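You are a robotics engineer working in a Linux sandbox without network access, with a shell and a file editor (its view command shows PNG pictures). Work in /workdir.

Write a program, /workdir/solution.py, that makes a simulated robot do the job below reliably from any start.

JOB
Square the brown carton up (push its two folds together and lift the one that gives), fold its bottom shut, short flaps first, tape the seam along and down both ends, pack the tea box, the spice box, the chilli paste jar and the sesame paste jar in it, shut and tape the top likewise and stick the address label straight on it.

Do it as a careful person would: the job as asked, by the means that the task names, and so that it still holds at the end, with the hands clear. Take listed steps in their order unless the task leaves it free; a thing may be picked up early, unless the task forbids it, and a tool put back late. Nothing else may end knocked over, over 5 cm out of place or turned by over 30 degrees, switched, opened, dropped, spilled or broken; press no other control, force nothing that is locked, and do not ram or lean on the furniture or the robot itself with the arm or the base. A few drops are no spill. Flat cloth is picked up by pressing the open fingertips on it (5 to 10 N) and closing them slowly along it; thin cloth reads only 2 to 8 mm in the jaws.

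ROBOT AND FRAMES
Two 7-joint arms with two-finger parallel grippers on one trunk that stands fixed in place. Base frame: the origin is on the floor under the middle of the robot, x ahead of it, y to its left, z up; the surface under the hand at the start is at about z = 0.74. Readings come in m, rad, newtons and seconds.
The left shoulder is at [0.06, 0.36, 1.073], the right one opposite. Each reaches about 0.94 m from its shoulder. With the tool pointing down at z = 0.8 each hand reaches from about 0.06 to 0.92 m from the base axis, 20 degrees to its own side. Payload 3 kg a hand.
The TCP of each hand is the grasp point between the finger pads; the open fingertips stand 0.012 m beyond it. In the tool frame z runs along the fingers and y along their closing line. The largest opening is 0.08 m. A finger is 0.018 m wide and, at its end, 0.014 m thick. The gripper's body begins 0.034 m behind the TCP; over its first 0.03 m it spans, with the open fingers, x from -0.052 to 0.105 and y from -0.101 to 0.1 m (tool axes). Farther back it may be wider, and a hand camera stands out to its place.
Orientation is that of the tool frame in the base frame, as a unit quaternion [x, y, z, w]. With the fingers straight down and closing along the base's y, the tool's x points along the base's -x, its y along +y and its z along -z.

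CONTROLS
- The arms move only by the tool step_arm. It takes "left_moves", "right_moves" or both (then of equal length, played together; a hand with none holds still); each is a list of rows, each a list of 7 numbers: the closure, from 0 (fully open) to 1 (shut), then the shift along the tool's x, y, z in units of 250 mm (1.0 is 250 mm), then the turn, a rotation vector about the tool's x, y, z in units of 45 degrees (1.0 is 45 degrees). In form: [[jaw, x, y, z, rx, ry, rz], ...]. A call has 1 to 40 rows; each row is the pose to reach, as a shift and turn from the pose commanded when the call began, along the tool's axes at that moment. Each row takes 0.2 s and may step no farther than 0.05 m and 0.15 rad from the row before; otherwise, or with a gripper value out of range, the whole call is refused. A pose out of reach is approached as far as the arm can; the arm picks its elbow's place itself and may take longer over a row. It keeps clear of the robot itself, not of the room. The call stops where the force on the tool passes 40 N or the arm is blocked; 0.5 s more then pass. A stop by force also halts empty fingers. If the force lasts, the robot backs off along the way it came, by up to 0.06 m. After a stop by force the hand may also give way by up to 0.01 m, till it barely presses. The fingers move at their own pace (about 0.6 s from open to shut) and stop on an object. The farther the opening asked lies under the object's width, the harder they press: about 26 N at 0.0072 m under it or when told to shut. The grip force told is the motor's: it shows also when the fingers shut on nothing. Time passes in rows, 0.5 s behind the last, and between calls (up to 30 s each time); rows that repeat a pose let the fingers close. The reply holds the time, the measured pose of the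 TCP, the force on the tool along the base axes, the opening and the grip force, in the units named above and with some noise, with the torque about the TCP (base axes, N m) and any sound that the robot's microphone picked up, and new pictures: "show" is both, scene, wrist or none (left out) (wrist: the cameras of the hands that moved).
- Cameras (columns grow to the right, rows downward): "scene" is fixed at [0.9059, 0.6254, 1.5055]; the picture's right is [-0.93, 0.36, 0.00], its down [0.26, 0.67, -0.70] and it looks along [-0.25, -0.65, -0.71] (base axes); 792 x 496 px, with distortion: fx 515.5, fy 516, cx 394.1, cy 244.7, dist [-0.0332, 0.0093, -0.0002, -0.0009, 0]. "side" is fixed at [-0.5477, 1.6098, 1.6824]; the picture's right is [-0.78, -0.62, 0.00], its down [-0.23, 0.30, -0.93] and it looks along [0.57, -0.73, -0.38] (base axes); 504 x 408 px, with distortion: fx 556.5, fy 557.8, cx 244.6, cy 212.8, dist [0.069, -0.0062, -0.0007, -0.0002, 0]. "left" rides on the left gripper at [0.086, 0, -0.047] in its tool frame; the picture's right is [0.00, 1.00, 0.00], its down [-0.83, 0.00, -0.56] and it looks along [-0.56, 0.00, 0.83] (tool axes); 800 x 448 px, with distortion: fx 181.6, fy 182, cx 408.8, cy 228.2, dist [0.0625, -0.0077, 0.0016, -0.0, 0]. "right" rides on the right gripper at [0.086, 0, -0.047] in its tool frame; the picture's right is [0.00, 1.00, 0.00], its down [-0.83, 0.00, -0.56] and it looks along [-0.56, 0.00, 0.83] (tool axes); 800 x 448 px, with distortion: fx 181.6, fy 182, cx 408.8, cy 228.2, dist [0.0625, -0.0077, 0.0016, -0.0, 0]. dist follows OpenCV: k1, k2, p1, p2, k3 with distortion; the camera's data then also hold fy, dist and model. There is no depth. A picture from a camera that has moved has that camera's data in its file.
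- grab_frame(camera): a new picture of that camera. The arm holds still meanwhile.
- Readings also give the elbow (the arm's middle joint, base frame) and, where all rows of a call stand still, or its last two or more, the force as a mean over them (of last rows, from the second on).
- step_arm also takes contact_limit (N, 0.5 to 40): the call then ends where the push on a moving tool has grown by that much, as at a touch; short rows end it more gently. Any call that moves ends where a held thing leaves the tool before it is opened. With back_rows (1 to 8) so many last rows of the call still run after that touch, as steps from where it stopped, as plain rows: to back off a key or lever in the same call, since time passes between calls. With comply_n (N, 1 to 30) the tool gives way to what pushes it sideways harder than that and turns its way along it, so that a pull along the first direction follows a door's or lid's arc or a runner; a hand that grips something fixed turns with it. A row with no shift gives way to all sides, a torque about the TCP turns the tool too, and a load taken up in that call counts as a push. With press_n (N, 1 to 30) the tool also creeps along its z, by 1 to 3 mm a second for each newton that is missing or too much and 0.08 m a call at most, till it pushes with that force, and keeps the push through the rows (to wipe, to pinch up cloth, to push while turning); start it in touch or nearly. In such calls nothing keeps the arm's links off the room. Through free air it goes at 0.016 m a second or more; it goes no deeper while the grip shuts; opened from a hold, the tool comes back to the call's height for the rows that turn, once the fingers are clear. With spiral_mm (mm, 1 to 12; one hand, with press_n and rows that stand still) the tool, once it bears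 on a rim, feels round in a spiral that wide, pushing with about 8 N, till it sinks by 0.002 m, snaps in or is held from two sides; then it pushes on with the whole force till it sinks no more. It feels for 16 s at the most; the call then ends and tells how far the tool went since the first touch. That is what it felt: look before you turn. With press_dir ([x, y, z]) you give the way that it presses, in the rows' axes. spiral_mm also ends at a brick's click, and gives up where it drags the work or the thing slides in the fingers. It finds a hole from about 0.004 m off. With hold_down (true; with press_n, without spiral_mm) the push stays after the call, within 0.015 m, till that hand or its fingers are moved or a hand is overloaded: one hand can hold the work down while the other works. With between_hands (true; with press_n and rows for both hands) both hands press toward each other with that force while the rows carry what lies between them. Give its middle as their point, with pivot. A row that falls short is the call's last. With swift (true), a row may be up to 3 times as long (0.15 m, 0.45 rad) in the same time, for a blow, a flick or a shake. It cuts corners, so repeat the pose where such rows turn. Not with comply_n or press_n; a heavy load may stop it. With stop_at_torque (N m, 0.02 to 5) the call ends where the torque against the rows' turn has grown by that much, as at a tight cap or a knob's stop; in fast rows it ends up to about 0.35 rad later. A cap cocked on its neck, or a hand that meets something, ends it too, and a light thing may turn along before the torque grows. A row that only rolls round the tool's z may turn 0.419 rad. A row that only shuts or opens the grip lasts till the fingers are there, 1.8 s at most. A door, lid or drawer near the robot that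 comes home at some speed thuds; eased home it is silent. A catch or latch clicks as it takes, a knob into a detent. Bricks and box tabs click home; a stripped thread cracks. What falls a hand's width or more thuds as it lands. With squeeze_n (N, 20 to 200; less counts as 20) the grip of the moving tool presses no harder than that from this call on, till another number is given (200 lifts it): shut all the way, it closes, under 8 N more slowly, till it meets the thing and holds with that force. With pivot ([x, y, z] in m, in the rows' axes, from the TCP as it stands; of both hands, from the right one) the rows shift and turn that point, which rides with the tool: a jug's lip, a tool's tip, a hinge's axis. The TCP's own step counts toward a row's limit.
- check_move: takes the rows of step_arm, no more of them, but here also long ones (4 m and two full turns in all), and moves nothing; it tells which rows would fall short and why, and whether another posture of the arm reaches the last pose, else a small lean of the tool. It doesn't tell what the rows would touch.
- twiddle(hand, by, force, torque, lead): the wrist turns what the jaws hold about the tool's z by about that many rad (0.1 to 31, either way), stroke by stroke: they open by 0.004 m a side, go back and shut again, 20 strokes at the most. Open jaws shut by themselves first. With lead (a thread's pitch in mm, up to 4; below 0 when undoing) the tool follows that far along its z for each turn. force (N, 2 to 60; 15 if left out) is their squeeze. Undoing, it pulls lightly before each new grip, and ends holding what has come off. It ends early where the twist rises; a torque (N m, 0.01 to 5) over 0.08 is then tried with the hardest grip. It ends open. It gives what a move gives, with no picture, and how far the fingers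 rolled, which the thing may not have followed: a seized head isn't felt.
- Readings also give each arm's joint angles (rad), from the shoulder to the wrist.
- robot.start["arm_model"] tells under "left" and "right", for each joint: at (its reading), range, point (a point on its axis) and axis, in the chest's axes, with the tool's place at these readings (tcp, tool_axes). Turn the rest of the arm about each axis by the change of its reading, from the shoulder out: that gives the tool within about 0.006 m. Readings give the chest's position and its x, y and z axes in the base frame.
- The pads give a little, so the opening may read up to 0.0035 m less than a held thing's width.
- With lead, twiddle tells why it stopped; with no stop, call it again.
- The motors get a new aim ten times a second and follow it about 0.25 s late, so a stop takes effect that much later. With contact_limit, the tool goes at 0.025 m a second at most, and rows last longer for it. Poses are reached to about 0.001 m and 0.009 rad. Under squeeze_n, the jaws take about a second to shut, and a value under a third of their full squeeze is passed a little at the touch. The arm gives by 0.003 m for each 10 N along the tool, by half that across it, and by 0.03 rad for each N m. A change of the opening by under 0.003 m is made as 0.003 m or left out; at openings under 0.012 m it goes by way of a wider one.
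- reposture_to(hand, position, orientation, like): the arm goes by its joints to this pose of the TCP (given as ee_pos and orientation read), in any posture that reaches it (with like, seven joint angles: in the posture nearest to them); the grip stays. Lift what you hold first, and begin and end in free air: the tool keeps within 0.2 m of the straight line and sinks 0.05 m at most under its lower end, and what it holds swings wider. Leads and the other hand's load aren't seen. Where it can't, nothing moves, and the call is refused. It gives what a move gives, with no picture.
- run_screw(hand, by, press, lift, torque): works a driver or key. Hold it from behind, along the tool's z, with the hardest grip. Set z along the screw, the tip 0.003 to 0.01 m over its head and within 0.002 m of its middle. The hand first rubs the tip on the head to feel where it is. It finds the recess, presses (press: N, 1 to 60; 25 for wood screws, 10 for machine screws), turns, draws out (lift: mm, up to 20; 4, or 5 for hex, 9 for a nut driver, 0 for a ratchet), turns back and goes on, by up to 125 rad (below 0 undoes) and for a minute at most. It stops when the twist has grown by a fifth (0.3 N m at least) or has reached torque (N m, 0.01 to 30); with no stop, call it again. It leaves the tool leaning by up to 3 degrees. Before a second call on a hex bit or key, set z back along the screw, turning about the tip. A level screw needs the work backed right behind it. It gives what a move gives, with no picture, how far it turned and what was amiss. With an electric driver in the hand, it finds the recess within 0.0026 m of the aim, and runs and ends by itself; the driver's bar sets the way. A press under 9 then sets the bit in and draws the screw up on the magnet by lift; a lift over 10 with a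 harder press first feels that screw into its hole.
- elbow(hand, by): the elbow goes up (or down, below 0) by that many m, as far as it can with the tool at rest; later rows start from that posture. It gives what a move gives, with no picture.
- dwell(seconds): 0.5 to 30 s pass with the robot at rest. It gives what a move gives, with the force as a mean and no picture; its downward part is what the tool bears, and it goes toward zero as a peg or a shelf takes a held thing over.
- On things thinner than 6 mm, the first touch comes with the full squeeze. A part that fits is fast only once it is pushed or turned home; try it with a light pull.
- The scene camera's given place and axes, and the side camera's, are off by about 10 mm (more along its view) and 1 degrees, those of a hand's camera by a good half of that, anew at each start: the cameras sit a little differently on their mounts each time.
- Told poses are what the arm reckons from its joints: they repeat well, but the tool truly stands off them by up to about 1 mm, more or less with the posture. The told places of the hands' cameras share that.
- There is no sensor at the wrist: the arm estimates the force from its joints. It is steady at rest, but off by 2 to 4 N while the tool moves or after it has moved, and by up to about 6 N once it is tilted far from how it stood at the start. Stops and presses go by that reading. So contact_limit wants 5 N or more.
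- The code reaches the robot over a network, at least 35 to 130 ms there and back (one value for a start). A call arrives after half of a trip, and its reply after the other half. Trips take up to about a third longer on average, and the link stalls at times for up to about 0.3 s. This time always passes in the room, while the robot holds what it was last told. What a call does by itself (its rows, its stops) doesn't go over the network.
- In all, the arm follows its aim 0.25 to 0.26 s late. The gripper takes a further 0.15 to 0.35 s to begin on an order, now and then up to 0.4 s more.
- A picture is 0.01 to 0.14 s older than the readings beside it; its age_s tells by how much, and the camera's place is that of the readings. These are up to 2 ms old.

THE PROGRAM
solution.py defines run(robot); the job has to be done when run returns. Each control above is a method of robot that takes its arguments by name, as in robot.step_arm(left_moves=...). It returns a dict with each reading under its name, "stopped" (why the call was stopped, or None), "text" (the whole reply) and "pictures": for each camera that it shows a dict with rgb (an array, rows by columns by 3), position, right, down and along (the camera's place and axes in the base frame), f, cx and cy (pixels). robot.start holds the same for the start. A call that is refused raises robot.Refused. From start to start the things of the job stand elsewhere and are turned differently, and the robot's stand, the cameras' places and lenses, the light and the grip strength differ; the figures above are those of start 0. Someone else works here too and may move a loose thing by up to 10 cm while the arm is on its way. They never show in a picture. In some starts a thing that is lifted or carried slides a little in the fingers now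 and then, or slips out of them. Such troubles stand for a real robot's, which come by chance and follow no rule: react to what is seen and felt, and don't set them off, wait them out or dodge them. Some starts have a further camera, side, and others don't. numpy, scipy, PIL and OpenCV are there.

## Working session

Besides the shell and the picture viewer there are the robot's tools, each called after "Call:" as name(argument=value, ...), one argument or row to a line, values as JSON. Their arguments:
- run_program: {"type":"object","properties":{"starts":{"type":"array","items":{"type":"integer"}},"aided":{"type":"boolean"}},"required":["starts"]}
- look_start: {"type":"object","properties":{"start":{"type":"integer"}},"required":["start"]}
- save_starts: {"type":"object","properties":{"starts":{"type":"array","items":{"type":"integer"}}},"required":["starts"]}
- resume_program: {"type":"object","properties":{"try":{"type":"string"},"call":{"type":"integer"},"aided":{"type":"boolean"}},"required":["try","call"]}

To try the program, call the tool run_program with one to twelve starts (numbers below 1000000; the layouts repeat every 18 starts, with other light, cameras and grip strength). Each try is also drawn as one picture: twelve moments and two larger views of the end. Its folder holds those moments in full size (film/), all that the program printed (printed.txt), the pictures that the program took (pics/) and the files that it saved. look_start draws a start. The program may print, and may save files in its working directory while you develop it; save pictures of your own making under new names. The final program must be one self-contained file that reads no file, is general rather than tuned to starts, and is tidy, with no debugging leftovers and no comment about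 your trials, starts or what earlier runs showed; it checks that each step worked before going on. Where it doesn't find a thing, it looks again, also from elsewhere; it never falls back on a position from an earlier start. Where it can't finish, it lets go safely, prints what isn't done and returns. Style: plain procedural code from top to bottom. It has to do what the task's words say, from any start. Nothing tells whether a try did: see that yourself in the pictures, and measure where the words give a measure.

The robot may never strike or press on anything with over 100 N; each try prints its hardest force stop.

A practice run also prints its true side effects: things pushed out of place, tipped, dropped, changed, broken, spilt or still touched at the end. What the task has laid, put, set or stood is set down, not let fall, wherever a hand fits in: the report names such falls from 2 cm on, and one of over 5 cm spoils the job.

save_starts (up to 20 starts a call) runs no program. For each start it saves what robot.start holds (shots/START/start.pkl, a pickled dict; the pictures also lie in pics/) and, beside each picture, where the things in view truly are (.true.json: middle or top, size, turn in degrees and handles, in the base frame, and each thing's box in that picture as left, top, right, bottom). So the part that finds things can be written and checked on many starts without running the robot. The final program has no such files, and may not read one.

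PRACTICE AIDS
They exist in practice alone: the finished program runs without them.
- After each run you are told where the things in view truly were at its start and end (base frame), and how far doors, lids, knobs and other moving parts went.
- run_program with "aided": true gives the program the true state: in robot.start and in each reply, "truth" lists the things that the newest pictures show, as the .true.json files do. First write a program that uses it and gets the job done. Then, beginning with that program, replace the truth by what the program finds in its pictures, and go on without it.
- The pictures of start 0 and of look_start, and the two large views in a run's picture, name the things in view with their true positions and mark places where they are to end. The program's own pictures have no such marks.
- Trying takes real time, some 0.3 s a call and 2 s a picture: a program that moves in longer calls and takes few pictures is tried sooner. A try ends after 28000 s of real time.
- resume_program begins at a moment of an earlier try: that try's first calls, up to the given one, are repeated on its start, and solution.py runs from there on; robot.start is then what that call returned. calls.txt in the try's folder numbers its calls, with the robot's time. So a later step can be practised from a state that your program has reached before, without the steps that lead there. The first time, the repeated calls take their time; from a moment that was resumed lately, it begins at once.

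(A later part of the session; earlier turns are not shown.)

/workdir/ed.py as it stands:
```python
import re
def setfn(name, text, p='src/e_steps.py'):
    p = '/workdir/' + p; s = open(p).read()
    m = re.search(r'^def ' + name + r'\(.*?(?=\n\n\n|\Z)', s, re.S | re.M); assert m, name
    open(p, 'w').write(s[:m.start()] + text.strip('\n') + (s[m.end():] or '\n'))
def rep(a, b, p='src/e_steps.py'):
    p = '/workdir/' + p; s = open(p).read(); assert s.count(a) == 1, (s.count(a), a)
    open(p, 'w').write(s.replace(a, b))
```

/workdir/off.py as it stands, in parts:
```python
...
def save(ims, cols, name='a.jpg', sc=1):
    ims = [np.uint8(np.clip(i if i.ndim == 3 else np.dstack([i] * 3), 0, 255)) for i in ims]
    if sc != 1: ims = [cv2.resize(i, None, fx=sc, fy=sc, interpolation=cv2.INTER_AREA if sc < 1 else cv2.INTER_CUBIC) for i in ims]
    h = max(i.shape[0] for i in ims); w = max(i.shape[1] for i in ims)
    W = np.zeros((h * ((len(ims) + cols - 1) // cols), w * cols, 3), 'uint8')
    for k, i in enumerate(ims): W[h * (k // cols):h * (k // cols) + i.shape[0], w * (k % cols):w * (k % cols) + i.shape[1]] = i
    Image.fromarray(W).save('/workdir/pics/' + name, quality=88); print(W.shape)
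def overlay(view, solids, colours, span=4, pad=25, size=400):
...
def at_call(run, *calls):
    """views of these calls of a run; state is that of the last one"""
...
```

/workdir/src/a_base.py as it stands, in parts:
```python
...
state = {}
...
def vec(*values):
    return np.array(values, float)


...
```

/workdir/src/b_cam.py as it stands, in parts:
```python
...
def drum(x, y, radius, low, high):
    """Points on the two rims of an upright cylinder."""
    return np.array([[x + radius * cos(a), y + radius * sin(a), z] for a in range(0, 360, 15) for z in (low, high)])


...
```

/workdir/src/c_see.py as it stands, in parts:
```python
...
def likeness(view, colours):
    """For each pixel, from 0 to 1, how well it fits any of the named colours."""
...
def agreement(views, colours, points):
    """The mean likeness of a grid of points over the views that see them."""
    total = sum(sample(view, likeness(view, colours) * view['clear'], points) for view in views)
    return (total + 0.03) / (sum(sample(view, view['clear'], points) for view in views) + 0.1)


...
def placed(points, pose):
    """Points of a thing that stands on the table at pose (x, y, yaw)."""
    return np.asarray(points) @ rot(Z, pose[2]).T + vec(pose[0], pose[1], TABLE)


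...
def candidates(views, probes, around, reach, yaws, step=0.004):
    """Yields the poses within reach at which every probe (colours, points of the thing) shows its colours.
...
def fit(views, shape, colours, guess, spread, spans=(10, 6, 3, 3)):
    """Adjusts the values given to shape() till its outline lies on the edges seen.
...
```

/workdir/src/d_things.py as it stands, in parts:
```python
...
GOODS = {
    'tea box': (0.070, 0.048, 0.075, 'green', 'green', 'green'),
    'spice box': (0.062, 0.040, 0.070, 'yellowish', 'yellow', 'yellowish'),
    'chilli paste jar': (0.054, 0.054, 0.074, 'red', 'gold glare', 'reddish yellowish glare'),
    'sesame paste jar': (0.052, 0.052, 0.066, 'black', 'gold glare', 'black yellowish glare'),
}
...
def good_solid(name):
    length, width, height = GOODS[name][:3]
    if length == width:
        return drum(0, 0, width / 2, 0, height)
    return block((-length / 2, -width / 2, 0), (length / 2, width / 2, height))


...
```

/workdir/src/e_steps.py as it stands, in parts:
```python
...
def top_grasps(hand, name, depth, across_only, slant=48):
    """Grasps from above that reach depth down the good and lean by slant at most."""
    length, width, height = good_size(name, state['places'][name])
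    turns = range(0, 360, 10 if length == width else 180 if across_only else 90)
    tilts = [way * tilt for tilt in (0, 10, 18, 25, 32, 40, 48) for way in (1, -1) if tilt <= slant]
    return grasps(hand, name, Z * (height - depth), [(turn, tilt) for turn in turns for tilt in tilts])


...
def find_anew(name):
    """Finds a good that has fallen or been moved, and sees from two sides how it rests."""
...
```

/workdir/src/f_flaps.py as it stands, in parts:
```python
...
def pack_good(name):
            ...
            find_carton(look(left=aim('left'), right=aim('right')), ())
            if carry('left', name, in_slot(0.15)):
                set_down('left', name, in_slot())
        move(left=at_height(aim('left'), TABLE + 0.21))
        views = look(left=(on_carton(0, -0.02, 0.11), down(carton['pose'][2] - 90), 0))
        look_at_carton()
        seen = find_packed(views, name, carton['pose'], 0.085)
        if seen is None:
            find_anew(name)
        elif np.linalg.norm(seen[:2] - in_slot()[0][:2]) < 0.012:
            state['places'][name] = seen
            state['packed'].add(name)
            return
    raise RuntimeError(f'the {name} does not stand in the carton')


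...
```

```bash
cd /workdir && sed -n 331,620p src/g_tape.py
```

```text
    """Feels for the carton's top with the roller, which tells how far the gun has slid along its handle."""
    move(right=roller_at(x, 0.023, pitch, askew), speed=0.03)
    if not try_move(right=roller_at(x, 0.001, pitch, askew), speed=0.008, contact_limit=6) or not holds_gun():
        raise RuntimeError('the roller does not meet the seam')
    slid = aim('right')[0][2] - roller_at(x, ON_SEAM, pitch, askew)[0][2]
    print('slid', round(1000 * slid, 1), round(askew, 1))
    offset, turn = state['held']
    state['held'] = offset + turn @ X * slid, turn


def roll_tape():
    """Rolls the tape up the far end, along the seam and down the near end.

    The left hand holds the carton down meanwhile, first ahead of the gun and then beside it.
    """
    yaw, pressed = state['carton']['pose'][2], ON_SEAM - 0.003
    ahead = fingertips_on(on_carton(-0.07, 0, -0.006), Z, rot(Z, yaw) @ rot(Y, -3) @ down(), 0.35)

    def beside(x, lean, rise=0):
        return fingertips_on(on_carton(x, 0.055, rise - 0.007), Z, leaning('left', yaw, lean), 0)

    move(left=shifted(ahead, Z * 0.08))
    move(left=shifted(ahead, Z * 0.012), right=roller_at(0.13, TAPE_END, 95), speed=0.06)
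    move(left=ahead, speed=0.02)
    x, wedge = press_wall(1, TAPE_END, 95)
    move(right=[roller_at(x, -0.007, 95, wedge + 2), roller_at(ON_WALL + 0.001, -0.007, 95),
                roller_at(ON_WALL, 0.014, 95), roller_at(0.102, 0.023, 95)], speed=0.03, turn=0.3)
    askew = wedging()
    first = 0.102 - 0.0003 * askew
    press_seam(first, 95 - askew, askew)
    move(left=ahead, speed=0.02)
    move(right=[roller_at(x, pressed, 95 - askew, askew) for x in (first, first, 0.035 + 0.003 * askew)], speed=0.03)
    move(left=[shifted(ahead, Z * 0.07), shifted(ahead, vec(0, 0.16, 0.07)), shifted(beside(0, 50, 0.07), Y * 0.05), beside(0, 50, 0.03)])
    move(left=beside(0, 50), speed=0.03)
    move(right=roller_at(-0.1025, pressed, 70, askew), speed=0.04)
    move(left=beside(0.04, 50), speed=0.05)
    move(right=[roller_at(-0.1025 - 0.02 * cos(angle), 0.018 * sin(angle) - 0.0057, 31 + angle * 0.43, askew)
                for angle in range(80, -1, -10)], speed=0.1)
    move(left=[beside(0.04, lean) for lean in (42, 34, 26, 18, 10)])
    x, wedge = press_wall(-1, -0.016, 28, min(askew, wedging()))
    for z, wedge in [(TAPE_END - 0.006 * more, wedge - 1 - more) for more in range(3)]:
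        move(right=roller_at(x, z, 28, wedge), speed=0.03)
        if 'rip' in state['reply']['text']:
            break
    for pitches in (range(36, 52, 5), (55,), (59,), (64,), (70,)):
        move(right=[roller_at(x, z, pitch, wedge) for pitch in pitches], speed=0.08, hold=1)
        if 'snap' in state['reply']['text']:
            break
    state['rolled'] = True
    state['carton']['flaps'].update(left=88, right=88)
    move(right=[roller_at(-ON_WALL - 0.004, TAPE_END, 52), roller_at(-0.14, TAPE_END, 50)], speed=0.12)
    move(left=[beside(0.04, 10, 0.03), shifted(beside(0, 12, 0.12), Y * 0.16)])
    move(right=[beside_carton(-0.14, 50)] + raising_way()[::-1])


def tape_is_whole():
    """Looks at both ends and tells whether the tape, which is more orange than the card, shows all the way."""
    yaw = state['carton']['pose'][2]
    contrasts = []
    for hand, end, axes in (('left', 1, rot(Y, -15) @ down(-180)), ('right', -1, down())):
        move_both(lambda each: (on_carton(-0.02, 0.24 * SIDE[each], 0.13), leaning(each, 0, 12), 0))
        view, = look(**{hand: (on_carton(0.14 * end, 0, 0.09), rot(Z, yaw) @ axes, 0)})
        line = [(0.108, z) for z in np.linspace(-0.038, -0.014, 5)] + [(x, 0) for x in np.linspace(0.096, 0, 10)]
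        points = np.array([[on_carton(end * x, y, z) for y in (-0.009, 0.009, -0.05, 0.05)] for x, z in line])
        rgb = sample(view, cv2.GaussianBlur(view['rgb'], (0, 0), 1), points) + 3
        warmth = np.log(rgb[..., 0] / rgb[..., 2])
        contrasts += list(warmth[:, :2].min(1) - warmth[:, 2:].mean(1))
    print('tape', ' '.join('%d' % (10 * max(0, c)) for c in contrasts))
    return min(contrasts) > 0.18


def retrieve_gun():
    """Lays a dropped gun back. If it lies beyond the carton's place, the carton is put right first."""
    if on_gun(GUN_OUTLINE, look_at_gun())[:, 0].min() > state['spots']['taping'][0] + 0.12:
        look_at_carton()
        push_carton('taping')
    pick_gun()
    return_gun()
    look_at_carton()


def tape_seam():
    """Tapes the upper seam and lays the gun back. After a trouble it goes on with what is left to do."""
    if 'gun home' in state and ('rolled' in state or not stands_at('taping')):
        retrieve_gun()
    if 'rolled' not in state:
        push_carton('taping')
        pick_gun()
        inspect_gun()
        roll_tape()
        return_gun()
        look_at_carton(HANDS)
    push_carton('taping', 3)
    del state['rolled']
    if not tape_is_whole():
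        raise RuntimeError('the tape has gaps')
    check_flaps(HANDS, 88, 20)


# ---------------------------------------------------------------- the label

# From the label's middle to the right hand's grasp point, and from the seam to the label's middle on the carton.
LABEL_GRIP, LABEL_ASIDE = vec(-0.059, 0.018, 0), 0.032


def holding_label(along, point, yaw, slope, jaw=1):
    """The right hand's pose that brings a spot on the unbent label's middle line to that point.

    The hand reaches in a little from the left, as the gun may lie before the feeder.
    """
    frame = rot(Z, yaw) @ rot(Y, slope)
    return point + frame @ (LABEL_GRIP - X * along), frame @ rot(Z, -25) @ rot(Y, -90) @ down(90), jaw


def pick_label():
    """Pinches the label's overhanging end and peels it off the feeder."""
    for _ in range(3):
        around = state['places']['label']
        pose = find_label(look(right=(placed((-0.06, 0, 0.17), around), down(around[2]) @ rot(Y, -25), 0)), around, 0.03)
        if pose is not None:
            break
        seek('right', 'label', lambda views, place: find_label(views, place, 0.2))
    else:
        raise RuntimeError('the label is not to be seen on its feeder')
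    state['places']['label'] = pose

    def pinch(inset, rise, jaw):
        return holding_label(-0.046, placed((inset - 0.057, 0, 0.075 + rise), pose), pose[2], 40, jaw)

    move(right=pinch(-0.014, 0.1, 0.6))
    move(right=[pinch(-0.014, -0.002, 0.6), pinch(0.013, -0.002, 0.6)], speed=0.05)
    move(right=[pinch(0.013, 0.007, 0.85)] * 5 + [pinch(0.015, 0.015, 1)], hold=5, squeeze_n=200)
    move(right=pinch(0.021, 0.08, 1), speed=0.05)
    move(right=pinch(0, 0.2, 1))


def bent_label(pose):
    """The strips of the label that lies with its far end on the carton and curves up to the fingers."""
    slopes = np.clip(np.degrees((np.arange(0.5, 6) * 0.019 - 0.035) / 0.064), 0, 56)
    line = np.cumsum([vec(0.057, 0, 0.1054)] + [vec(-cos(slope), 0, sin(slope)) * 0.019 for slope in slopes], 0)
    return [placed([point + Y * y for point in pair for y in (-0.038, 0.038)], pose) for pair in zip(line, line[1:])]


def lay_label():
    """Lays the label's free end on the carton, and lifts and lays it anew till the left camera sees it lie straight."""
    yaw = state['carton']['pose'][2]
    goal, shift = vec(*on_carton(0, LABEL_ASIDE, 0)[:2], yaw), np.zeros(3)

    def hold(chord, rise=0):
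        pose, slope = goal + shift, 62 - chord / 4
        length = 0.116 * (1 - np.radians(slope - chord) ** 2 / 4)
        return holding_label(LABEL_GRIP[0], placed((0.057 - length * cos(chord), 0, 0.1054 + rise + length * sin(chord)), pose), pose[2], slope)

    move(left=(on_carton(0.1, 0.2, 0.17), down(yaw - 160), 0), right=hold(55, 0.04))
    for attempt in range(3):
        move(right=[hold(55, 0.012)] + [hold(chord) for chord in range(55, 24, -5)], speed=0.04)
        views = look(left=(on_carton(0.09, LABEL_ASIDE, 0.09), down(yaw - 180) @ rot(Y, -10), 0))
        seen, share = best_of([fit(views, bent_label, 'grey', goal + vec(0, 0.001, 1) * turn, (0.01, 0.01, 10), (12, 8, 4, 3))
                               for turn in (0, -12, 12)])
        miss = seen - goal
        print('label lies', np.round(miss * [1000, 1000, 1], 1), round(share, 2))
        if share < 0.35:
            raise RuntimeError('the label is not in the fingers')
        if attempt == 2 or abs(miss[1]) < 0.005 and abs(miss[2]) < 2.5:
            return
        move(right=[hold(chord) for chord in range(30, 56, 5)] + [hold(55, 0.02)], speed=0.04)
        shift -= miss * [0, 1, 1]


def on_label(x, y, z, lean=0):
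    """The left hand's pose with its fingertips at a point given from the label's middle on the carton."""
    return fingertips_on(on_carton(x, LABEL_ASIDE + y, z), Z, rot(Z, state['carton']['pose'][2]) @ rot(Y, lean) @ down(-180))


def release_label():
    """Holds the label's far end down and lets go of the near end."""
    move(left=[on_label(0.06, 0, 0.07, 20)] * 4 + [on_label(0.038, 0, 0.025, 20)], speed=0.1)
    move(left=on_label(0.038, 0, -0.002, 20), speed=0.03, hold=2)
    start, frame = shifted(aim('right'), 0, 0.85), rot(Z, state['carton']['pose'][2])
    move(right=start, hold=3)
    state['label laid'] = True
    move(right=shifted(start, frame @ vec(-0.04, 0, 0.01)), speed=0.02)
    move(right=[shifted(start, frame @ vec(-0.07, -0.015, 0.012)), shifted(start, frame @ vec(-0.07, -0.13, 0.03))], speed=0.1)
    reposture('right', (on_carton(-0.05, -0.28, 0.2), leaning('right', 0, 12), 0))


def press_label():
    """Dabs all of the label on, as rubbing would drag the carton."""
    dabs = [(x, y) for x in np.linspace(0.047, -0.047, 6) for y in (-0.022, 0.022)]
    move(left=route('left', on_label(0.038, 0, 0.04, 20)), speed=0.15)
    move(left=[on_label(x, y, z) for x, y in dabs for z in (0.008, 0.002, -0.002, -0.002, 0.008)], speed=0.1)
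    lift_hands()


def stick_label():
    if 'label laid' not in state:
        pick_label()
        lay_label()
        release_label()
    press_label()
    yaw = look_at_carton()['pose'][2]
    goal = vec(*on_carton(0, LABEL_ASIDE, 0)[:2], yaw)
    views = look(left=(on_carton(0, 0, 0.1), down(yaw - 90), 0), right=shifted(aim('right'), -Y * 0.1))
    seen, share = fit(views, lambda pose: [placed(LABEL + Z * 0.1054, pose)], 'grey', goal, (0.01, 0.01, 10), (16, 8, 4, 3))
    print('label stuck', np.round((seen - goal) * [1000, 1000, 1], 1), round(share, 2))
    if share < 0.7 or abs(seen[2] - yaw) > 5:
        raise RuntimeError('the label does not lie flat and straight')


# ---------------------------------------------------------------- the job

def clear_hands():
    """Puts down what the hands hold, opens them and takes them up and aside."""
    if aim('left')[2] == 1 and opening('left') > 0.03:
        try_move(left=at_height(aim('left'), TABLE + 0.05), contact_limit=7)
    try_move(left=[(None, None, min(aim('left')[2], jaw_for(opening('left') + 0.009)))] * 3 + [at_height(aim('left'), 1.06)[:2]], speed=0.12)
    if holds_gun():
        if aim('right')[1][2, 2] > -0.8:
            move(left=shifted(aim('left'), Y * 0.1), right=shifted(aim('right'), Z * 0.12), speed=0.08)
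            carry_gun([shifted(roller_at(0, 0.1, 60), -Y * 0.15)] + raising_way()[::-1], speed=0.15)
        return_gun()
    elif 'gun home' in state and aim('right')[2] == 1:
        carry_gun(aim('right'))
    try_move(right=[(None, None, min(aim('right')[2], 0.8))] * 3 + [at_height(aim('right'), 1.06)[:2]], speed=0.12)
    for hand in HANDS:
        reposture(hand, (vec(0.55, 0.36 * SIDE[hand], 1.1), leaning(hand, 0, 12), 0))


def recover():
    """Frees the hands after a trouble and sees how the carton is now."""
    clear_hands()
    if 'carton' in state:
        look_at_carton(HANDS)
    elif 'tube' in state:
        look_at_tube()


STEPS = [
    ('find the things', survey),
    ('stand the goods aside', clear_goods),
    ('bring the carton to the working place', lambda: None),
    ('square the carton up', square_up),
    ('stand the carton bottom up', stand_up),
    ("fold the bottom's short flaps", fold_short_flaps),
    ('turn the carton lengthwise', lambda: turn_carton('taping')),
    ("fold the bottom's long flaps", fold_long_flaps),
    ('tape the bottom', tape_seam),
    ('turn the carton over', turn_over),
    ('turn the carton crosswise', lambda: turn_carton('crosswise')),
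    ("spread the top's short flaps", spread_flaps),
    ('turn the carton lengthwise', lambda: turn_carton('taping')),
    ("spread the top's long flaps", spread_flaps),
    ('pack the goods', pack_goods),
    ("fold the top's short flaps", lambda: gather_flaps(('far', 'near'), 106)),
    ("raise the top's long flaps", lambda: gather_flaps(HANDS, 2)),
    ("fold the top's long flaps", fold_long_flaps),
    ('tape the top', tape_seam),
    ('stick the label on', stick_label),
]


def attempt(step, robot):
    """Runs a step and returns what went wrong, or None."""
    try:
        step()
    except (RuntimeError, robot.Refused) as trouble:
        return str(trouble) or 'a move was refused'
    return None


def run(robot):
    begin(robot)
    for index, (name, step) in enumerate(STEPS):
        trouble = attempt(step, robot)
        for _ in range(5):
            if trouble:
                print(f'Trying again to {name}: {trouble}.')
                trouble = attempt(recover, robot) or attempt(step, robot)
        if trouble:
            print(f'Could not {name}: {trouble}. Not done:', '; '.join(name for name, _ in STEPS[index:]) + '.')
            break
    else:
        print('The carton is packed, taped and labelled.')
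    attempt(clear_hands, robot)
```

```bash
cd /workdir && cat off.py b.py lg.sh tl.sh sm.sh fin.py; ls runs | tail -20; ls runs/090_start39 runs/090_start39/pics | head -40
```

```text
import glob, json, pickle, time, sys, os
from PIL import Image
for f in sorted(glob.glob('/workdir/src/[a-g]_*.py')): exec(compile(open(f).read(), f, 'exec'))
np.set_printoptions(precision=4, suppress=True, linewidth=200)
def pic(path):
    c = json.load(open(path.replace('.png', '.json'))); c['rgb'] = np.array(Image.open(path).convert('RGB')); return c
def survey_views(s):
    d = f'/workdir/runs/026_start{s}'
    out = pickle.load(open(d + '/o.pkl', 'rb'))
    state['mount'] = {h: np.zeros(6) for h in HANDS}
    views = []; T = {}
    for f, (tr, poses) in zip(sorted(glob.glob(d + '/pics/*_left.png')), out):
        r = {'pictures': {h: pic(f.replace('left', h)) for h in HANDS}}
        for h in HANDS: r.update({h + '_ee_pos': poses[h][0], h + '_orientation': Rotation.from_matrix(poses[h][1]).as_quat(), h + '_width': .08})
        state['reply'] = r; views += take_views(HANDS)
        T.update({t['name']: t for t in tr})
    return views, T
STARTS = [18, 19, 20, 21, 25, 27, 28, 30, 31, 32, 33, 35]
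def save(ims, cols, name='a.jpg', sc=1):
    ims = [np.uint8(np.clip(i if i.ndim == 3 else np.dstack([i] * 3), 0, 255)) for i in ims]
    if sc != 1: ims = [cv2.resize(i, None, fx=sc, fy=sc, interpolation=cv2.INTER_AREA if sc < 1 else cv2.INTER_CUBIC) for i in ims]
    h = max(i.shape[0] for i in ims); w = max(i.shape[1] for i in ims)
    W = np.zeros((h * ((len(ims) + cols - 1) // cols), w * cols, 3), 'uint8')
    for k, i in enumerate(ims): W[h * (k // cols):h * (k // cols) + i.shape[0], w * (k % cols):w * (k % cols) + i.shape[1]] = i
    Image.fromarray(W).save('/workdir/pics/' + name, quality=88); print(W.shape)
def overlay(view, solids, colours, span=4, pad=25, size=400):
    e, n = find_outline(view, solids, colours, span)
    p = project(view, np.vstack(solids)); lo = np.clip(p.min(0) - pad, 0, [790, 440]).astype(int); hi = np.clip(p.max(0) + pad, lo + 8, [800, 448]).astype(int)
    k = size / max(hi - lo)
    im = cv2.resize(np.uint8(255 * (view['rgb'][lo[1]:hi[1], lo[0]:hi[0]] / 255) ** .75 * (.6 + .4 * view['clear'][lo[1]:hi[1], lo[0]:hi[0], None])), None, fx=k, fy=k, interpolation=cv2.INTER_CUBIC)
    f = lambda q: np.int32((q - lo + .5) * k)
    for s in solids: cv2.polylines(im, [cv2.convexHull(f(project(view, s)))], True, (0, 255, 255), 1)
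    for q in e[:, 5:]: cv2.circle(im, tuple(map(int, f(q))), 2, (255, 0, 255), -1)
    return im
def ready(s):
    views, T = survey_views(s); state['mount'] = pickle.load(open('/workdir/mounts.pkl', 'rb'))[s]; views = views[2:]
    for v in views: update_view(v)
    balance(views)
    from truth import truth
    return views, {**truth(s % 18), **T}
def tp(t, dy=0): return vec(*t['centre'][:2], t['yaw'] + dy)
def abv(v, p):
    c = sample(v, v['rgb'], np.array([[p]]))[0, 0]; i = c / state['grey'][v['hand']] + .04
    return '%d,%d,%d=%.2f %.2f %.1f' % (*c, np.log(i[0] / i[1]), np.log(i[1] / i[2]), i.max())
def at_call(run, *calls):
    """views of these calls of a run; state is that of the last one"""
    d = sorted(glob.glob(f'/workdir/runs/{run}*'))[-1]; R = pickle.load(open(d + '/replies.pkl', 'rb')); views = []
    for n in calls:
        r, s = R[n]; state.update(pickle.loads(s)); hands = [h for h in HANDS if h in r['pictures']]
        for h in hands:
            k = [m for m in sorted(R) if h in R[m][0]['pictures']]; fs = sorted(glob.glob(f'{d}/pics/*_{h}.png'), key=lambda f: int(os.path.basename(f).split('_')[0]))[-len(k):]
            r['pictures'][h]['rgb'] = np.array(Image.open(fs[k.index(n)]).convert('RGB'))
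        state['reply'] = r; views += take_views(hands)
    return views
def true(name): return next((t for t in state['reply'].get('truth', []) if t['name'] == name), None)
"""b.py FIRST LAST [run dir] [scene=1,2] [x=extra.py]: builds the development solution"""
import sys, glob, pickle, base64, py_compile
a = [x for x in sys.argv[1:] if '=' not in x]; o = dict(x.split('=') for x in sys.argv[1:] if '=' in x)
saved = ''
if len(a) > 2:
    m = pickle.load(open(f'/workdir/runs/{a[2]}/marks.pkl', 'rb'))[int(o.get('mark', a[0]))]; saved = base64.b64encode(m).decode(); print('resume at call', pickle.loads(m)['calls'])
s = ''.join(open(f).read() for f in sorted(glob.glob('/workdir/src/*.py')))
if 'x' in o: s += '\n' + open(o['x']).read()
s += f"\nFIRST, LAST, SAVED, SCENE = {a[0]}, {a[1]}, '{saved}', [{o.get('scene', '')}]\n" + open('/workdir/dev/devtail.py').read()
open('/workdir/solution.py', 'w').write(s); py_compile.compile('/workdir/solution.py', doraise=True)
#!/bin/bash
# lg.sh RUN [from [to]] : brief log, or the full log of these steps
f=$(ls -d /workdir/runs/$1* | sort -V | tail -1)/log.txt
if [ -z "$2" ]; then grep -E '^===|!!|^  \*|^[a-zD]' $f | grep -v 'heard: rip' | sed 's/  */ /g' | cut -c1-200; else awk -v a=$2 -v b=${3:-$2} '/^=== [0-9]/{s=$2} s>=a&&s<=b' $f | sed 's/  */ /g' | cut -c1-230; fi
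#!/bin/bash
# tl.sh RUN STEP : the taping part of a log
./lg.sh $1 $2 | sed 's/ |C.*//; s/ q-\?[0-9][^ ]* el[^ ]*//g; s/ l:[^r]* r:/ r:/; s/stopped in row[^;]*;[^;]*;/STOP/' | sed -n '/^gun in/,$p' | grep -v "^\[[0-9]*\] l:[^r]*$" | grep -E "rol-?[0-9]+,-?[0-9],|^[a-zA-Z]|\* gun|heard|STOP" | sed 's, r:[^ ]* , ,; s,heard: ,,' | cut -c1-100
#!/bin/bash
# sm.sh RUN : troubles of every start of a run
for d in $(ls -d /workdir/runs/$1* | sort -V); do echo "## $(basename $d)"; awk '/^=== /{s=$2} /stopped|thud|leant|out of reach|left the|crack|^[a-zA-Z]|None|False| S[lr]7[1-9]/{ if ($0 !~ /changed by as much|^Trying|^label lies|^The carton is|^tape ([2-9]|1[0-9]) (([2-9]|1[0-9]) ?)*$|elbow .*out of reach|^gun in hand|^slid/) print s": "$0}' $d/log.txt | sed 's/  */ /g; s/ |C.*//; s/ q-\?[0-9][^ ]* el[^ ]*//g; s/Not done.*//; /tape [0-9]/s/ \([0-9]\)[0-9]*/\1/g' | cut -c1-${2:-170} | head -${3:-14}; done
"""builds the final solution.py"""
import glob, re, py_compile
s = ''.join(open(f).read() for f in sorted(glob.glob('/workdir/src/*.py')))
drop = re.compile(r"state\['note'\]|print\('(gun in hand|slid|tape|label lies|label stuck|DEV)[^']*',|lambda: None\),")
s = ''.join(l for l in s.splitlines(True) if not drop.search(l))
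open('/workdir/solution.py', 'w').write(s); py_compile.compile('/workdir/solution.py', doraise=True); print(len(s.splitlines()), 'lines')
087_start31
087_start32
087_start33
087_start34
088_start22
088_start33
089_start36
089_start49
090_start37
090_start38
090_start39
090_start40
090_start41
090_start42
090_start43
090_start44
090_start45
090_start46
090_start47
090_start48
runs/090_start39:
calls.txt
film
film.png
log.txt
marks.pkl
pics
printed.txt
replies.pkl
solution.py

runs/090_start39/pics:
000_left.json
000_left.png
000_right.json
000_right.png
000_scene.json
000_scene.png
000_side.json
000_side.png
002_left.json
002_left.png
002_right.json
002_right.png
003_left.json
003_left.png
003_right.json
003_right.png
005_left.json
005_left.png
005_right.json
005_right.png
006_left.json
006_left.png
006_right.json
006_right.png
008_left.json
008_left.png
008_right.json
008_right.png
```

```bash
cd /workdir && ./lg.sh 090_start39 1 | cut -c1-220 | head -50
```

```text
=== 1 stand the goods aside t=14.2
[7] l:705,187,990 F0,1,0 w80 
[8] l:704,188,865 F1,-0,1 w80 |C545,-105,742 y-90 t0 I500,-105,818 w2 b:./0/0/. t:0/0/0/.
 * good sesame paste jar None (18 67) true 649,205,773 y86 t0 
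[9] l:655,200,1081 F1,-1,-0 w80 |C545,-105,742 y-90 t0 I500,-105,818 w2 b:0/0/./. t:0/0/0/.
 * fallen sesame paste jar None (30 37 37 21) true 626,212,773 y85 t0 
[10] l:589,219,1080 F2,-1,-0 w80 |C545,-105,742 y-90 t0 I500,-105,818 w2 b:0/0/./. t:0/0/0/.
 * fallen sesame paste jar 626,213 8.7 0.0 (135 112 112 113) true 626,212,773 y85 t0 
[11] l:555,213,930 F1,0,0 w80 |C545,-105,742 y-90 t0 I500,-105,818 w2 b:./0/0/. t:0/0/0/.
[12] l:626,283,930 F0,-1,1 w80 |C545,-105,742 y-90 t0 I500,-105,818 w2 b:0/0/./. t:0/0/0/.
 * fallen sesame paste jar 627,212 41.1 0.0 (167 78 78 129) true 626,212,773 y85 t0 
[13] l:627,212,890 F0,-0,-0 w80 
[14] l:627,212,865 F-0,-0,-0 w80 |C545,-105,742 y-90 t0 I500,-105,818 w2 b:./0/0/. t:0/0/0/.
 * good sesame paste jar 627,212 -60.8 0.0 (69 75) true 626,212,773 y85 t0 
[15] l:627,211,850 F-1,-0,1 w70 
[16] l:627,212,790 F0,-0,2 w70 
[17] l:627,212,790 F0,-0,1 w52 
[18] l:627,212,816 F0,-1,-4 w52 
[19] l:579,675,816 F1,-1,-1 w52 
[20] l:580,675,806 F-0,0,-0 w52 
[21] l:579,675,791 F0,-0,1 w52 
[22] l:579,675,901 F0,-0,-0 w60 
[23] l:393,79,889 F1,1,1 w79 
[24] l:392,80,865 F0,0,1 w79 |C545,-105,742 y-90 t0 I500,-105,818 w2 b:0/./0/. t:0/0/0/.
 * good tea box 394,80 86.3 0.0 (69 85) true 393,80,777 y87 t0 
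[25] l:394,79,849 F0,-1,1 w66 
[26] l:395,79,798 F-0,-1,1 w66 
[27] l:394,79,798 F0,-1,1 w47 
[28] l:394,79,824 F1,0,-2 w47 
[29] l:480,675,824 F0,-2,-0 w47 
[30] l:480,675,814 F1,-1,1 w47 
[31] l:479,675,800 F1,-1,0 w47 
[32] l:479,675,909 F1,-0,-0 w56 
[33] l:488,45,889 F1,1,2 w80 
[34] l:489,46,864 F1,0,0 w80 |C545,-105,742 y-90 t0 I500,-105,818 w2 b:0/0/0/. t:0/0/0/.
 * good chilli paste jar None (35 34) true 488,46,777 y-17 t0 
[35] l:447,75,1080 F1,0,-1 w80 |C545,-105,742 y-90 t0 I500,-105,818 w2 b:./0/0/. t:0/0/0/.
 * fallen chilli paste jar 489,46 209.8 0.0 (153 112 112 130) true 488,46,777 y-17 t0 
[36] l:418,46,930 F0,-0,1 w80 |C545,-105,742 y-90 t0 I500,-105,818 w2 b:0/./0/. t:0/0/0/.
[37] l:489,116,929 F-1,-2,-0 w80 |C545,-105,742 y-90 t0 I500,-105,818 w2 b:0/./0/. t:0/0/0/.
 * fallen chilli paste jar 488,46 161.0 0.0 (145 76 76 110) true 488,46,777 y-17 t0 
[38] l:488,46,890 F1,-0,0 w80 
[39] l:488,46,865 F-0,-0,2 w80 |C545,-105,742 y-90 t0 I500,-105,818 w2 b:0/0/0/. t:0/0/0/.
 * good chilli paste jar None (35 34) true 488,46,777 y-17 t0 
[40] l:448,76,1080 F0,0,-2 w80 |C545,-105,742 y-90 t0 I500,-105,818 w2 b:./0/0/. t:0/0/0/.
 * fallen chilli paste jar 488,46 15.8 0.0 (153 110 110 130) true 488,46,777 y-17 t0 
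[41] l:419,46,930 F2,-0,1 w80 |C545,-105,742 y-90 t0 I500,-105,818 w2 b:0/./0/. t:0/0/0/.
[42] l:488,116,930 F-1,-1,0 w80 |C545,-105,742 y-90 t0 I500,-105,818 w2 b:0/./0/. t:0/0/0/.
 * fallen chilli paste jar 489,46 161.3 0.0 (148 80 80 112) true 488,46,777 y-17 t0 
[43] l:489,45,889 F1,1,0 w80 
```

```bash
cd /workdir && cat > t1.py <<'E'
exec(open('off.py').read())
vs = at_call('090_start39', 34, 36, 37)
name='chilli paste jar'
p=vec(.488,.046,0)
ims=[vs[0]['rgb']]+[overlay(v,[placed(good_solid(name),p)],GOODS[name][5],5,pad=40) for v in vs]
save(ims[1:]+[likeness(vs[0],c)[:,200:600]*255 for c in ('gold glare','red','grey')],3)
length, width, height, body, top, outline = GOODS[name]
solid = good_solid(name)
probes = [(top, np.vstack([solid[1::2] * [scale, scale, 1] for scale in (0.6, 0.9)])), (body, solid[1::2] * [0.7, 0.7, 0.25]),
              ('grey', drum(0, 0, 0.055, height, height)[::4])]
for c,pts in probes: print(c, agreement(vs[:1],c,placed(pts,p)[None]).mean())
print(list(candidates(vs[:1],probes,p,.05,[0],.003)))
print(fit(vs[:1], lambda values: [placed(solid, values)], outline, p, (0.02, 0.02, 20),(12, 12, 8, 5, 3, 3)))
E
python3 t1.py
```

```text
(896, 1200, 3)
gold glare 0.8044174
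red 0.48099956
grey 0.5575757
[(array([0.488, 0.046, 0.   ]), np.float32(0.55936134)), (array([0.485, 0.073, 0.   ]), np.float32(0.4206753)), (array([0.515, 0.064, 0.   ]), np.float32(0.35003746)), (array([0.458, 0.061, 0.   ]), np.float32(0.34502935))]
(array([ 0.4878,  0.039 , -0.513 ]), np.float64(0.34210526315789475))
```

View /workdir/pics/a.jpg

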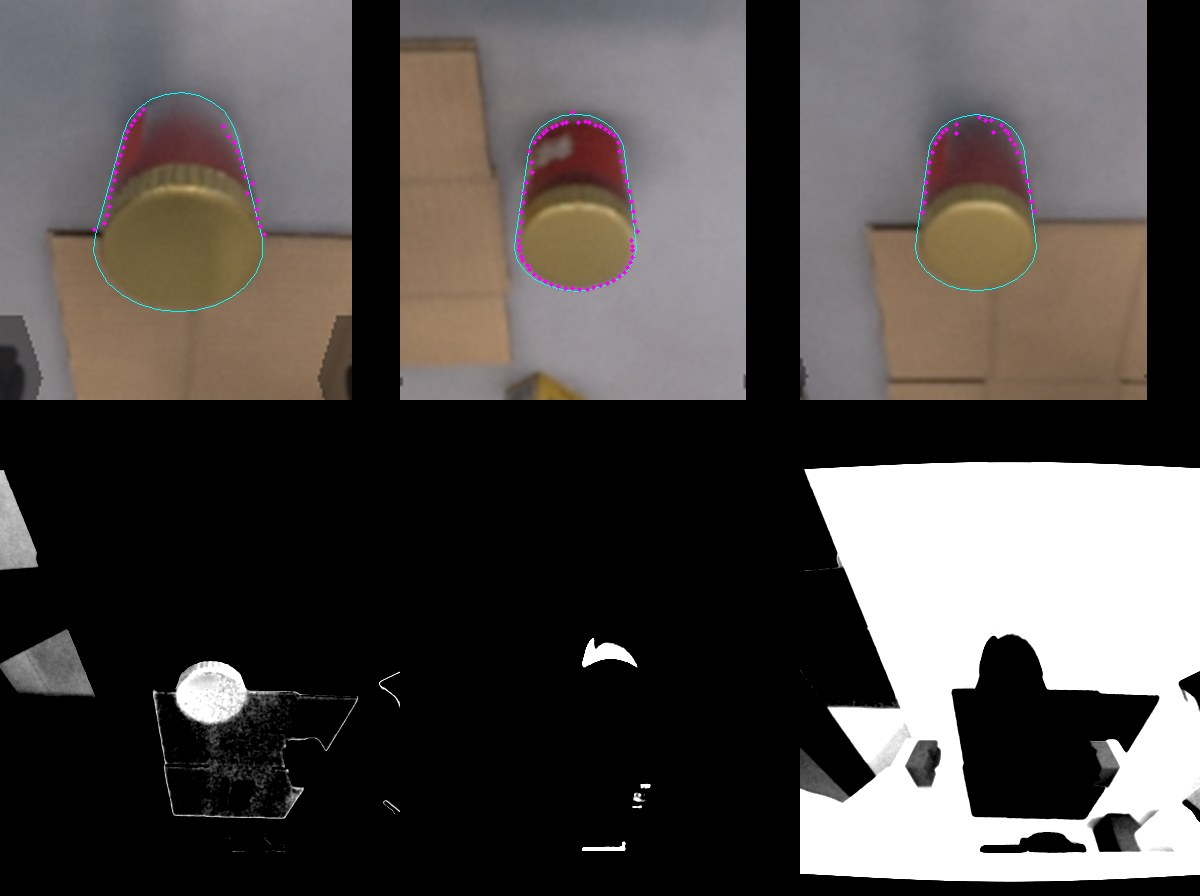

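```bash
cd /workdir && cat > e_tmp.py <<'E'
from ed import *
rep("""            find_anew(name)
            continue
        state['places'][name] = pose
        for grasp, turn in top_grasps('left', name, *way)[:1]:
            if np.linalg.norm((pose - around)[:2]) < 0.01:
""", """            pose = find_anew(name)
        state['places'][name] = pose
        for grasp, turn in top_grasps('left', name, *way)[:1]:
            if np.linalg.norm((pose - around)[:2]) < 0.01 and not pose[3]:
""")
rep("""    if pose is not None:
        state['places'][name] = pose


def carry(""", """    if pose is not None:
        state['places'][name] = pose
    return state['places'][name]


def carry(""")
E
python3 e_tmp.py; ./lg.sh 090_start41 18 | sed 's/ q-\?[0-9][^ ]* el[^ ]*//g' | cut -c1-200 | head -120
```

```text
=== 18 tape the top t=605.0
[252] l:551,176,989 F1,-2,2 w64 r:553,-116,989 F-2,-0,3 w64 
[253] l:551,169,939 F-0,-2,1 w64 r:552,-109,939 F-0,-0,4 w64 
[254] l:551,127,809 F1,-2,1 w64 r:552,-66,809 F-2,-1,3 w64 
[255] l:580,122,809 e-0,3,0 F-2,6,2 w64 r:580,-61,810 e1,-2,1 F-3,-7,4 w64 
[256] l:580,169,1009 F0,-2,1 w64 r:580,-110,1009 F-1,-1,2 w64 
[257] reposture_to l:581,220,1039 e0,50,30 F-2,-2,-1 w64 
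[258] reposture_to r:579,-160,1039 e-0,-50,30 F-0,2,0 w64 
[259] l:560,181,1043 F-1,-1,-1 w80 r:560,-120,1043 F-1,1,0 w80 |C583,-46,792 y180 t90 I584,30,748 w88 b:90/90/./. t:48/43/89/88
 * carton True 580,30 y-0.1 sk-2.4 43/49/85/85 (91 0) true 584,30,748 y180 t 88 b:90/90/./. t:48/43/89/88
[260] r:560,-477,911 F-1,2,1 w80 |C583,-46,792 y180 t90 I584,30,748 w88 b:./90/./. t:48/43/89/88
 * gun 634,-480 5.9 0.0 (175) true 633,-480,769 y6 t0 
[261] r:594,-476,870 F-0,2,-0 w49 
[262] reposture_to r:595,-476,869 F-0,3,-0 w49 
[263] r:594,-500,770 F-1,2,2 w49 
[264] r:594,-500,770 F-0,2,2 w22 !!rol201,-545,-76 T-0.12 a0.0 
[265] r:507,-197,848 F-0,2,-5 w22 !!rol105,-260,-45 T0.26 a0.1 
[266] r:507,-198,863 F-1,3,-5 w22 !!rol104,-261,-30 T0.11 a0.1 
[267] reposture_to r:507,-198,864 F0,2,-4 w22 !!rol105,-261,-30 T0.22 a0.1 
[268] r:761,30,978 F-2,-0,-1 w22 !!rol141,1,-50 T-0.18 a-0.2 
[269] l:661,230,996 F-0,-1,-0 w80 |C583,-46,792 y180 t90 I584,30,748 w88 b:90/./90/. t:48/43/89/.
[270] l:540,150,996 F-1,-1,1 w80 |C583,-46,792 y180 t90 I584,30,748 w88 b:././90/. t:48/43/89/88
gun in hand [0.9 0.1 2.9] 0.63
[271] l:510,30,932 F-2,-1,1 w52 
[272] l:510,28,867 e0,-2,2 F-2,-4,7 w51 r:760,28,976 F-1,1,1 w22 !!rol130,0,-49 T-0.10 a0.0 
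[273] l:510,27,862 e-0,-3,10 F-7,-5,27 w50 
[274] l:510,27,862 e0,-3,10 F-7,-5,26 w50 r:753,28,976 F-0,1,0 w22 !!rol123,0,-49 T0.00 a0.0 
[275] l:510,27,862 e0,-3,10 F-7,-5,26 w50 r:752,28,976 F3,0,-1 w26 !!heard: rip; rol88,2,-35 T-0.86 a-1.4 
[276] l:510,27,862 e0,-3,10 F-7,-5,26 w50 r:749,28,976 e2,-1,1 F4,1,-1 w26 !!rol85,2,-35 T-0.82 a-1.5 
[277] l:510,27,862 e0,-3,10 F-7,-5,26 w50 r:745,28,977 e2,-1,1 F3,0,-1 w26 !!rol82,3,-35 T-0.86 a-1.6 
[278] l:510,27,862 e0,-3,10 F-7,-5,26 w50 r:742,28,977 F4,0,-0 w27 !!rol78,3,-35 T-0.94 a-1.6 
[279] l:510,27,862 e0,-3,10 F-7,-6,26 w50 r:733,28,1047 F2,-0,-3 w22 !!heard: rip; rol106,-0,22 T-0.62 a-1.0 
[280] l:510,27,862 e0,-3,10 F-7,-5,26 w50 r:733,28,1047 F2,-0,-3 w22 !!rol106,-0,22 T-0.59 a-1.0 
[281] r:732,29,1039 e0,-0,13 F-1,-0,0 w22 !!stopped in row 9 (right hand): the force on the tool changed by as much as was asked; the commanded pose now lies on the row's line, as far along as t 
slid 2.7 0.0
[282] l:510,26,862 e1,-4,10 F-6,-10,29 w50 
[283] l:510,25,862 e1,-5,10 F-6,-10,29 w50 r:668,28,1040 e3,-1,4 F5,2,5 w30 !!rol44,-1,11 T-1.19 a-2.2 
[284] l:581,96,881 e0,2,-2 F-2,0,1 w80 
[285] l:582,95,858 e2,1,5 F0,-2,20 w80 
[286] l:582,95,858 e2,1,5 F-0,-2,19 w80 r:446,30,1039 F-2,2,1 w22 !!heard: snap; rol-103,1,8 T-0.13 a0.1 
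[287] l:622,94,858 e2,-0,5 F-2,-2,21 w80 
[288] l:622,94,858 e2,0,5 F-1,-2,20 w80 r:316,30,966 F-2,2,5 w23 !!rol-119,2,-0 T-0.78 a-1.7 
[289] l:622,87,858 e2,0,5 F-1,-3,17 w80 
[290] l:622,87,858 e2,0,5 F-1,-3,16 w80 r:309,30,947 F-4,2,6 w24 !!rol-121,1,-11 T-0.90 a-1.6 
[291] l:622,87,858 e2,0,5 F-1,-3,16 w80 r:311,30,945 e-1,-0,-2 F-4,3,-2 w22 !!rol-100,0,16 T0.44 a0.6 
[292] l:622,87,858 e2,0,5 F-1,-3,16 w80 r:315,30,945 F-3,2,-2 w22 !!rol-96,-1,17 T0.21 a0.4 
[293] l:622,87,858 e2,0,5 F-1,-3,16 w80 r:319,30,945 e0,-0,-2 F-3,2,-2 w22 !!rol-92,-1,17 T0.30 a0.4 
[294] l:622,87,858 e2,0,5 F-1,-3,16 w80 r:322,30,945 F-3,2,-3 w22 !!rol-89,-1,17 T0.29 a0.4 
[295] l:622,87,858 e2,0,5 F-2,-3,17 w80 r:326,30,945 F-4,2,-2 w22 !!rol-85,0,17 T0.30 a0.4 
[296] l:622,87,858 e2,0,5 F-1,-3,16 w80 r:330,30,946 F-3,1,-2 w22 !!rol-81,-1,18 T0.27 a0.4 
[297] l:622,87,858 e2,0,5 F-1,-3,16 w80 r:333,30,945 F-3,2,-2 w22 !!rol-78,-0,17 T0.29 a0.4 
failed press_wall:1745 < roll_tape:1788 < tape_seam:1838 < go:2096 RuntimeError: the roller does not bear on the carton
Trying again to tape the top: the roller does not bear on the carton.
[298] l:621,87,1057 e1,0,-3 F-2,-1,-1 w80 
[299] l:621,187,1058 e1,0,-2 F-2,-2,-1 w80 r:333,30,1065 F-2,0,-2 w22 !!rol-77,-1,139 T0.31 a-0.2 
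[300] r:526,-197,949 F2,0,-3 w22 !!rol89,-261,-13 T0.22 a-0.7 
[301] r:506,-197,864 F0,1,-4 w22 !!rol106,-260,-29 T0.27 a-0.3 
[302] reposture_to r:505,-198,864 F0,1,-4 w22 !!rol105,-260,-29 T0.30 a-0.1 
[303] r:508,-498,850 e1,2,0 F-1,1,-4 w22 !!rol111,-543,-44 T0.15 a-0.0 
[304] r:592,-500,782 F-0,2,-5 w22 !!rol201,-544,-65 T0.20 a0.3 
[305] r:592,-500,771 F-2,1,-2 w22 !!rol201,-544,-73 T-0.09 a-0.4 
[306] r:593,-500,841 F-0,3,-1 w48 
[307] r:592,-476,910 F0,2,0 w48 
[308] r:562,-475,910 F-1,1,0 w80 |C559,-23,792 y170 t90 I571,52,748 w88 b:./././. t:27/49/88/89
 * gun 634,-477 6.2 0.0 (175) true 634,-478,769 y6 t0 
[309] r:562,-476,1030 F0,1,-1 w80 
[310] r:562,-476,1060 F1,0,-0 w80 
[311] reposture_to l:550,360,1100 e-70,173,40 F-2,-1,-1 w80 
[312] reposture_to r:550,-360,1100 e-12,115,40 F-1,1,2 w80 
[313] l:560,179,1042 F-1,-0,0 w80 r:560,-119,1043 F0,0,0 w80 |C559,-23,792 y170 t90 I571,52,748 w88 b:./90/./90 t:27/49/88/89
 * carton True 568,52 y-9.9 sk-2.7 49/28/85/85 (96 0) true 571,52,748 y170 t 88 b:./90/./90 t:27/49/88/89
=== 18 tape the top t=745.9
[314] l:593,198,996 F-0,-1,0 w64 r:542,-92,995 F-3,0,4 w64 
[315] l:592,190,939 F0,-2,1 w64 r:544,-86,940 F-2,0,4 w64 
[316] l:584,149,810 F-0,-1,-0 w64 r:551,-44,808 F-2,-1,3 w64 
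[317] l:580,122,809 e-0,3,0 F-2,5,3 w64 r:580,-61,808 e0,-3,-0 F-3,-5,4 w64 
[318] l:581,170,1009 F-1,-2,1 w64 r:578,-110,1009 F-2,1,3 w64 
[319] reposture_to l:581,219,1039 e0,50,30 F-2,-0,-1 w64 
[320] reposture_to r:579,-160,1039 e-0,-50,30 F0,2,2 w64 
[321] l:560,180,1043 F-1,-0,1 w80 r:560,-120,1042 F0,3,1 w80 |C582,-46,792 y179 t90 I583,31,748 w88 b:90/90/./. t:27/49/88/89
 * carton True 579,30 y-0.4 sk-2.7 49/28/84/85 (94 -0) true 583,31,748 y179 t 88 b:90/90/./. t:27/49/88/89
[322] r:562,-476,910 F-1,1,1 w80 |C582,-46,792 y179 t90 I583,31,748 w88 b:./././. t:27/49/88/89
 * gun 635,-477 6.2 0.0 (174) true 634,-478,769 y6 t0 
[323] r:595,-476,868 F-1,1,-0 w48 
[324] reposture_to r:595,-475,869 F-1,2,-0 w48 
[325] r:594,-498,769 F-2,2,0 w48 
[326] r:594,-498,768 F-1,2,1 w22 !!rol205,-541,-76 T-0.19 a-0.2 
[327] r:507,-197,848 F1,-1,-3 w22 !!rol107,-260,-46 T0.14 a0.3 
[328] r:507,-197,864 F0,0,-4 w22 !!rol106,-261,-30 T0.20 a0.2 
[329] reposture_to r:507,-197,863 F0,1,-4 w22 !!rol107,-261,-31 T0.18 a0.2 
[330] r:760,29,979 F-2,0,-1 w22 !!rol141,-0,-49 T-0.08 a-0.3 
[331] l:661,229,996 F-1,-1,0 w80 |C582,-46,792 y179 t90 I583,31,748 w88 b:90/./90/. t:27/49/88/.
[332] l:540,152,996 F-2,-1,0 w80 |C582,-46,792 y179 t90 I583,31,748 w88 b:././90/. t:27/49/88/89
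gun in hand [-0.9 0.7 1.8] 0.62
[333] l:509,30,932 F-1,-1,-1 w52 
[334] l:509,31,867 e0,0,2 F-2,1,8 w52 r:760,28,977 F-2,-0,0 w22 !!rol131,0,-49 T-0.15 a-0.3 
[335] l:509,30,864 e0,-0,12 F-6,2,29 w52 
[336] l:509,30,864 e0,-0,12 F-6,2,29 w52 r:752,29,977 F-2,0,-1 w22 !!rol122,-0,-49 T-0.06 a0.2 
[337] l:509,30,864 e0,-0,12 F-10,2,31 w52 r:751,28,978 F2,0,-1 w26 !!rol88,4,-35 T-0.84 a-1.7 
[338] l:509,30,864 e0,-0,12 F-9,2,31 w52 r:748,28,978 F3,1,-0 w26 !!rol85,4,-35 T-0.97 a-1.8 
[339] l:509,30,864 e0,-0,12 F-9,2,31 w52 r:745,28,978 e2,-0,1 F3,1,-1 w26 !!rol82,4,-35 T-1.00 a-1.8 
[340] l:509,30,864 e0,-0,12 F-10,2,31 w52 r:741,28,978 e2,-0,0 F2,1,-1 w27 !!rol78,4,-36 T-0.88 a-1.7 
[341] l:509,30,864 e1,-0,12 F-8,2,30 w52 r:731,28,1049 F-1,-2,-1 w27 !!rol101,0,22 T0.05 a0.0 
[342] l:509,30,864 e1,-0,12 F-9,2,31 w52 r:677,28,1057 e2,-1,1 F4,0,-2 w28 !!rol55,4,29 T-0.94 a-1.6 
[343] l:509,31,866 e1,1,14 F-6,4,10 w52 r:677,29,1044 e1,-0,10 F2,0,1 w27 !!stopped in row 11 (right hand): the force on the tool changed by as much as was asked; the commanded pose now lies on the ro
slid -0.3 15.9
[344] l:510,30,864 e1,-0,12 F-10,5,37 w52 
[345] l:510,30,864 e1,-0,12 F-10,4,36 w52 r:661,29,1044 e0,-0,3 F5,1,3 w30 !!rol36,5,17 T-1.03 a-0.7 
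[346] l:580,94,880 e0,-1,-3 F-0,-2,0 w80 
[347] l:580,93,860 e1,-1,7 F-8,-1,24 w78 
[348] r:445,30,1045 e-1,-1,7 F-1,1,5 w34 !!rol-155,4,14 T-0.66 a0.6 
[349] l:620,94,850 e-0,-1,-3 F-1,-1,0 w80 
[350] r:315,32,975 e-2,0,11 F2,1,5 w29 !!rol-160,7,-26 T-1.06 a-0.6 
[351] l:621,86,849 e1,-1,-3 F-0,-1,0 w80 
[352] r:307,32,958 e-3,0,12 F0,2,6 w31 !!rol-160,7,-37 T-1.21 a-0.8 
[353] r:309,31,955 e-4,-0,9 F-4,0,-2 w22 !!rol-104,0,24 T0.33 a1.3 
[354] r:312,31,954 e-4,-0,9 F-4,1,-2 w22 !!rol-101,0,24 T0.26 a1.5 
[355] r:316,31,954 e-3,-0,9 F-4,1,-2 w22 !!rol-97,1,24 T0.39 a1.5 
[356] r:319,31,954 e-4,-1,8 F-3,1,-2 w22 !!rol-94,0,23 T0.21 a1.5 
[357] r:323,32,954 e-3,0,8 F-3,1,-3 w22 !!rol-89,1,24 T0.31 a1.3 
```

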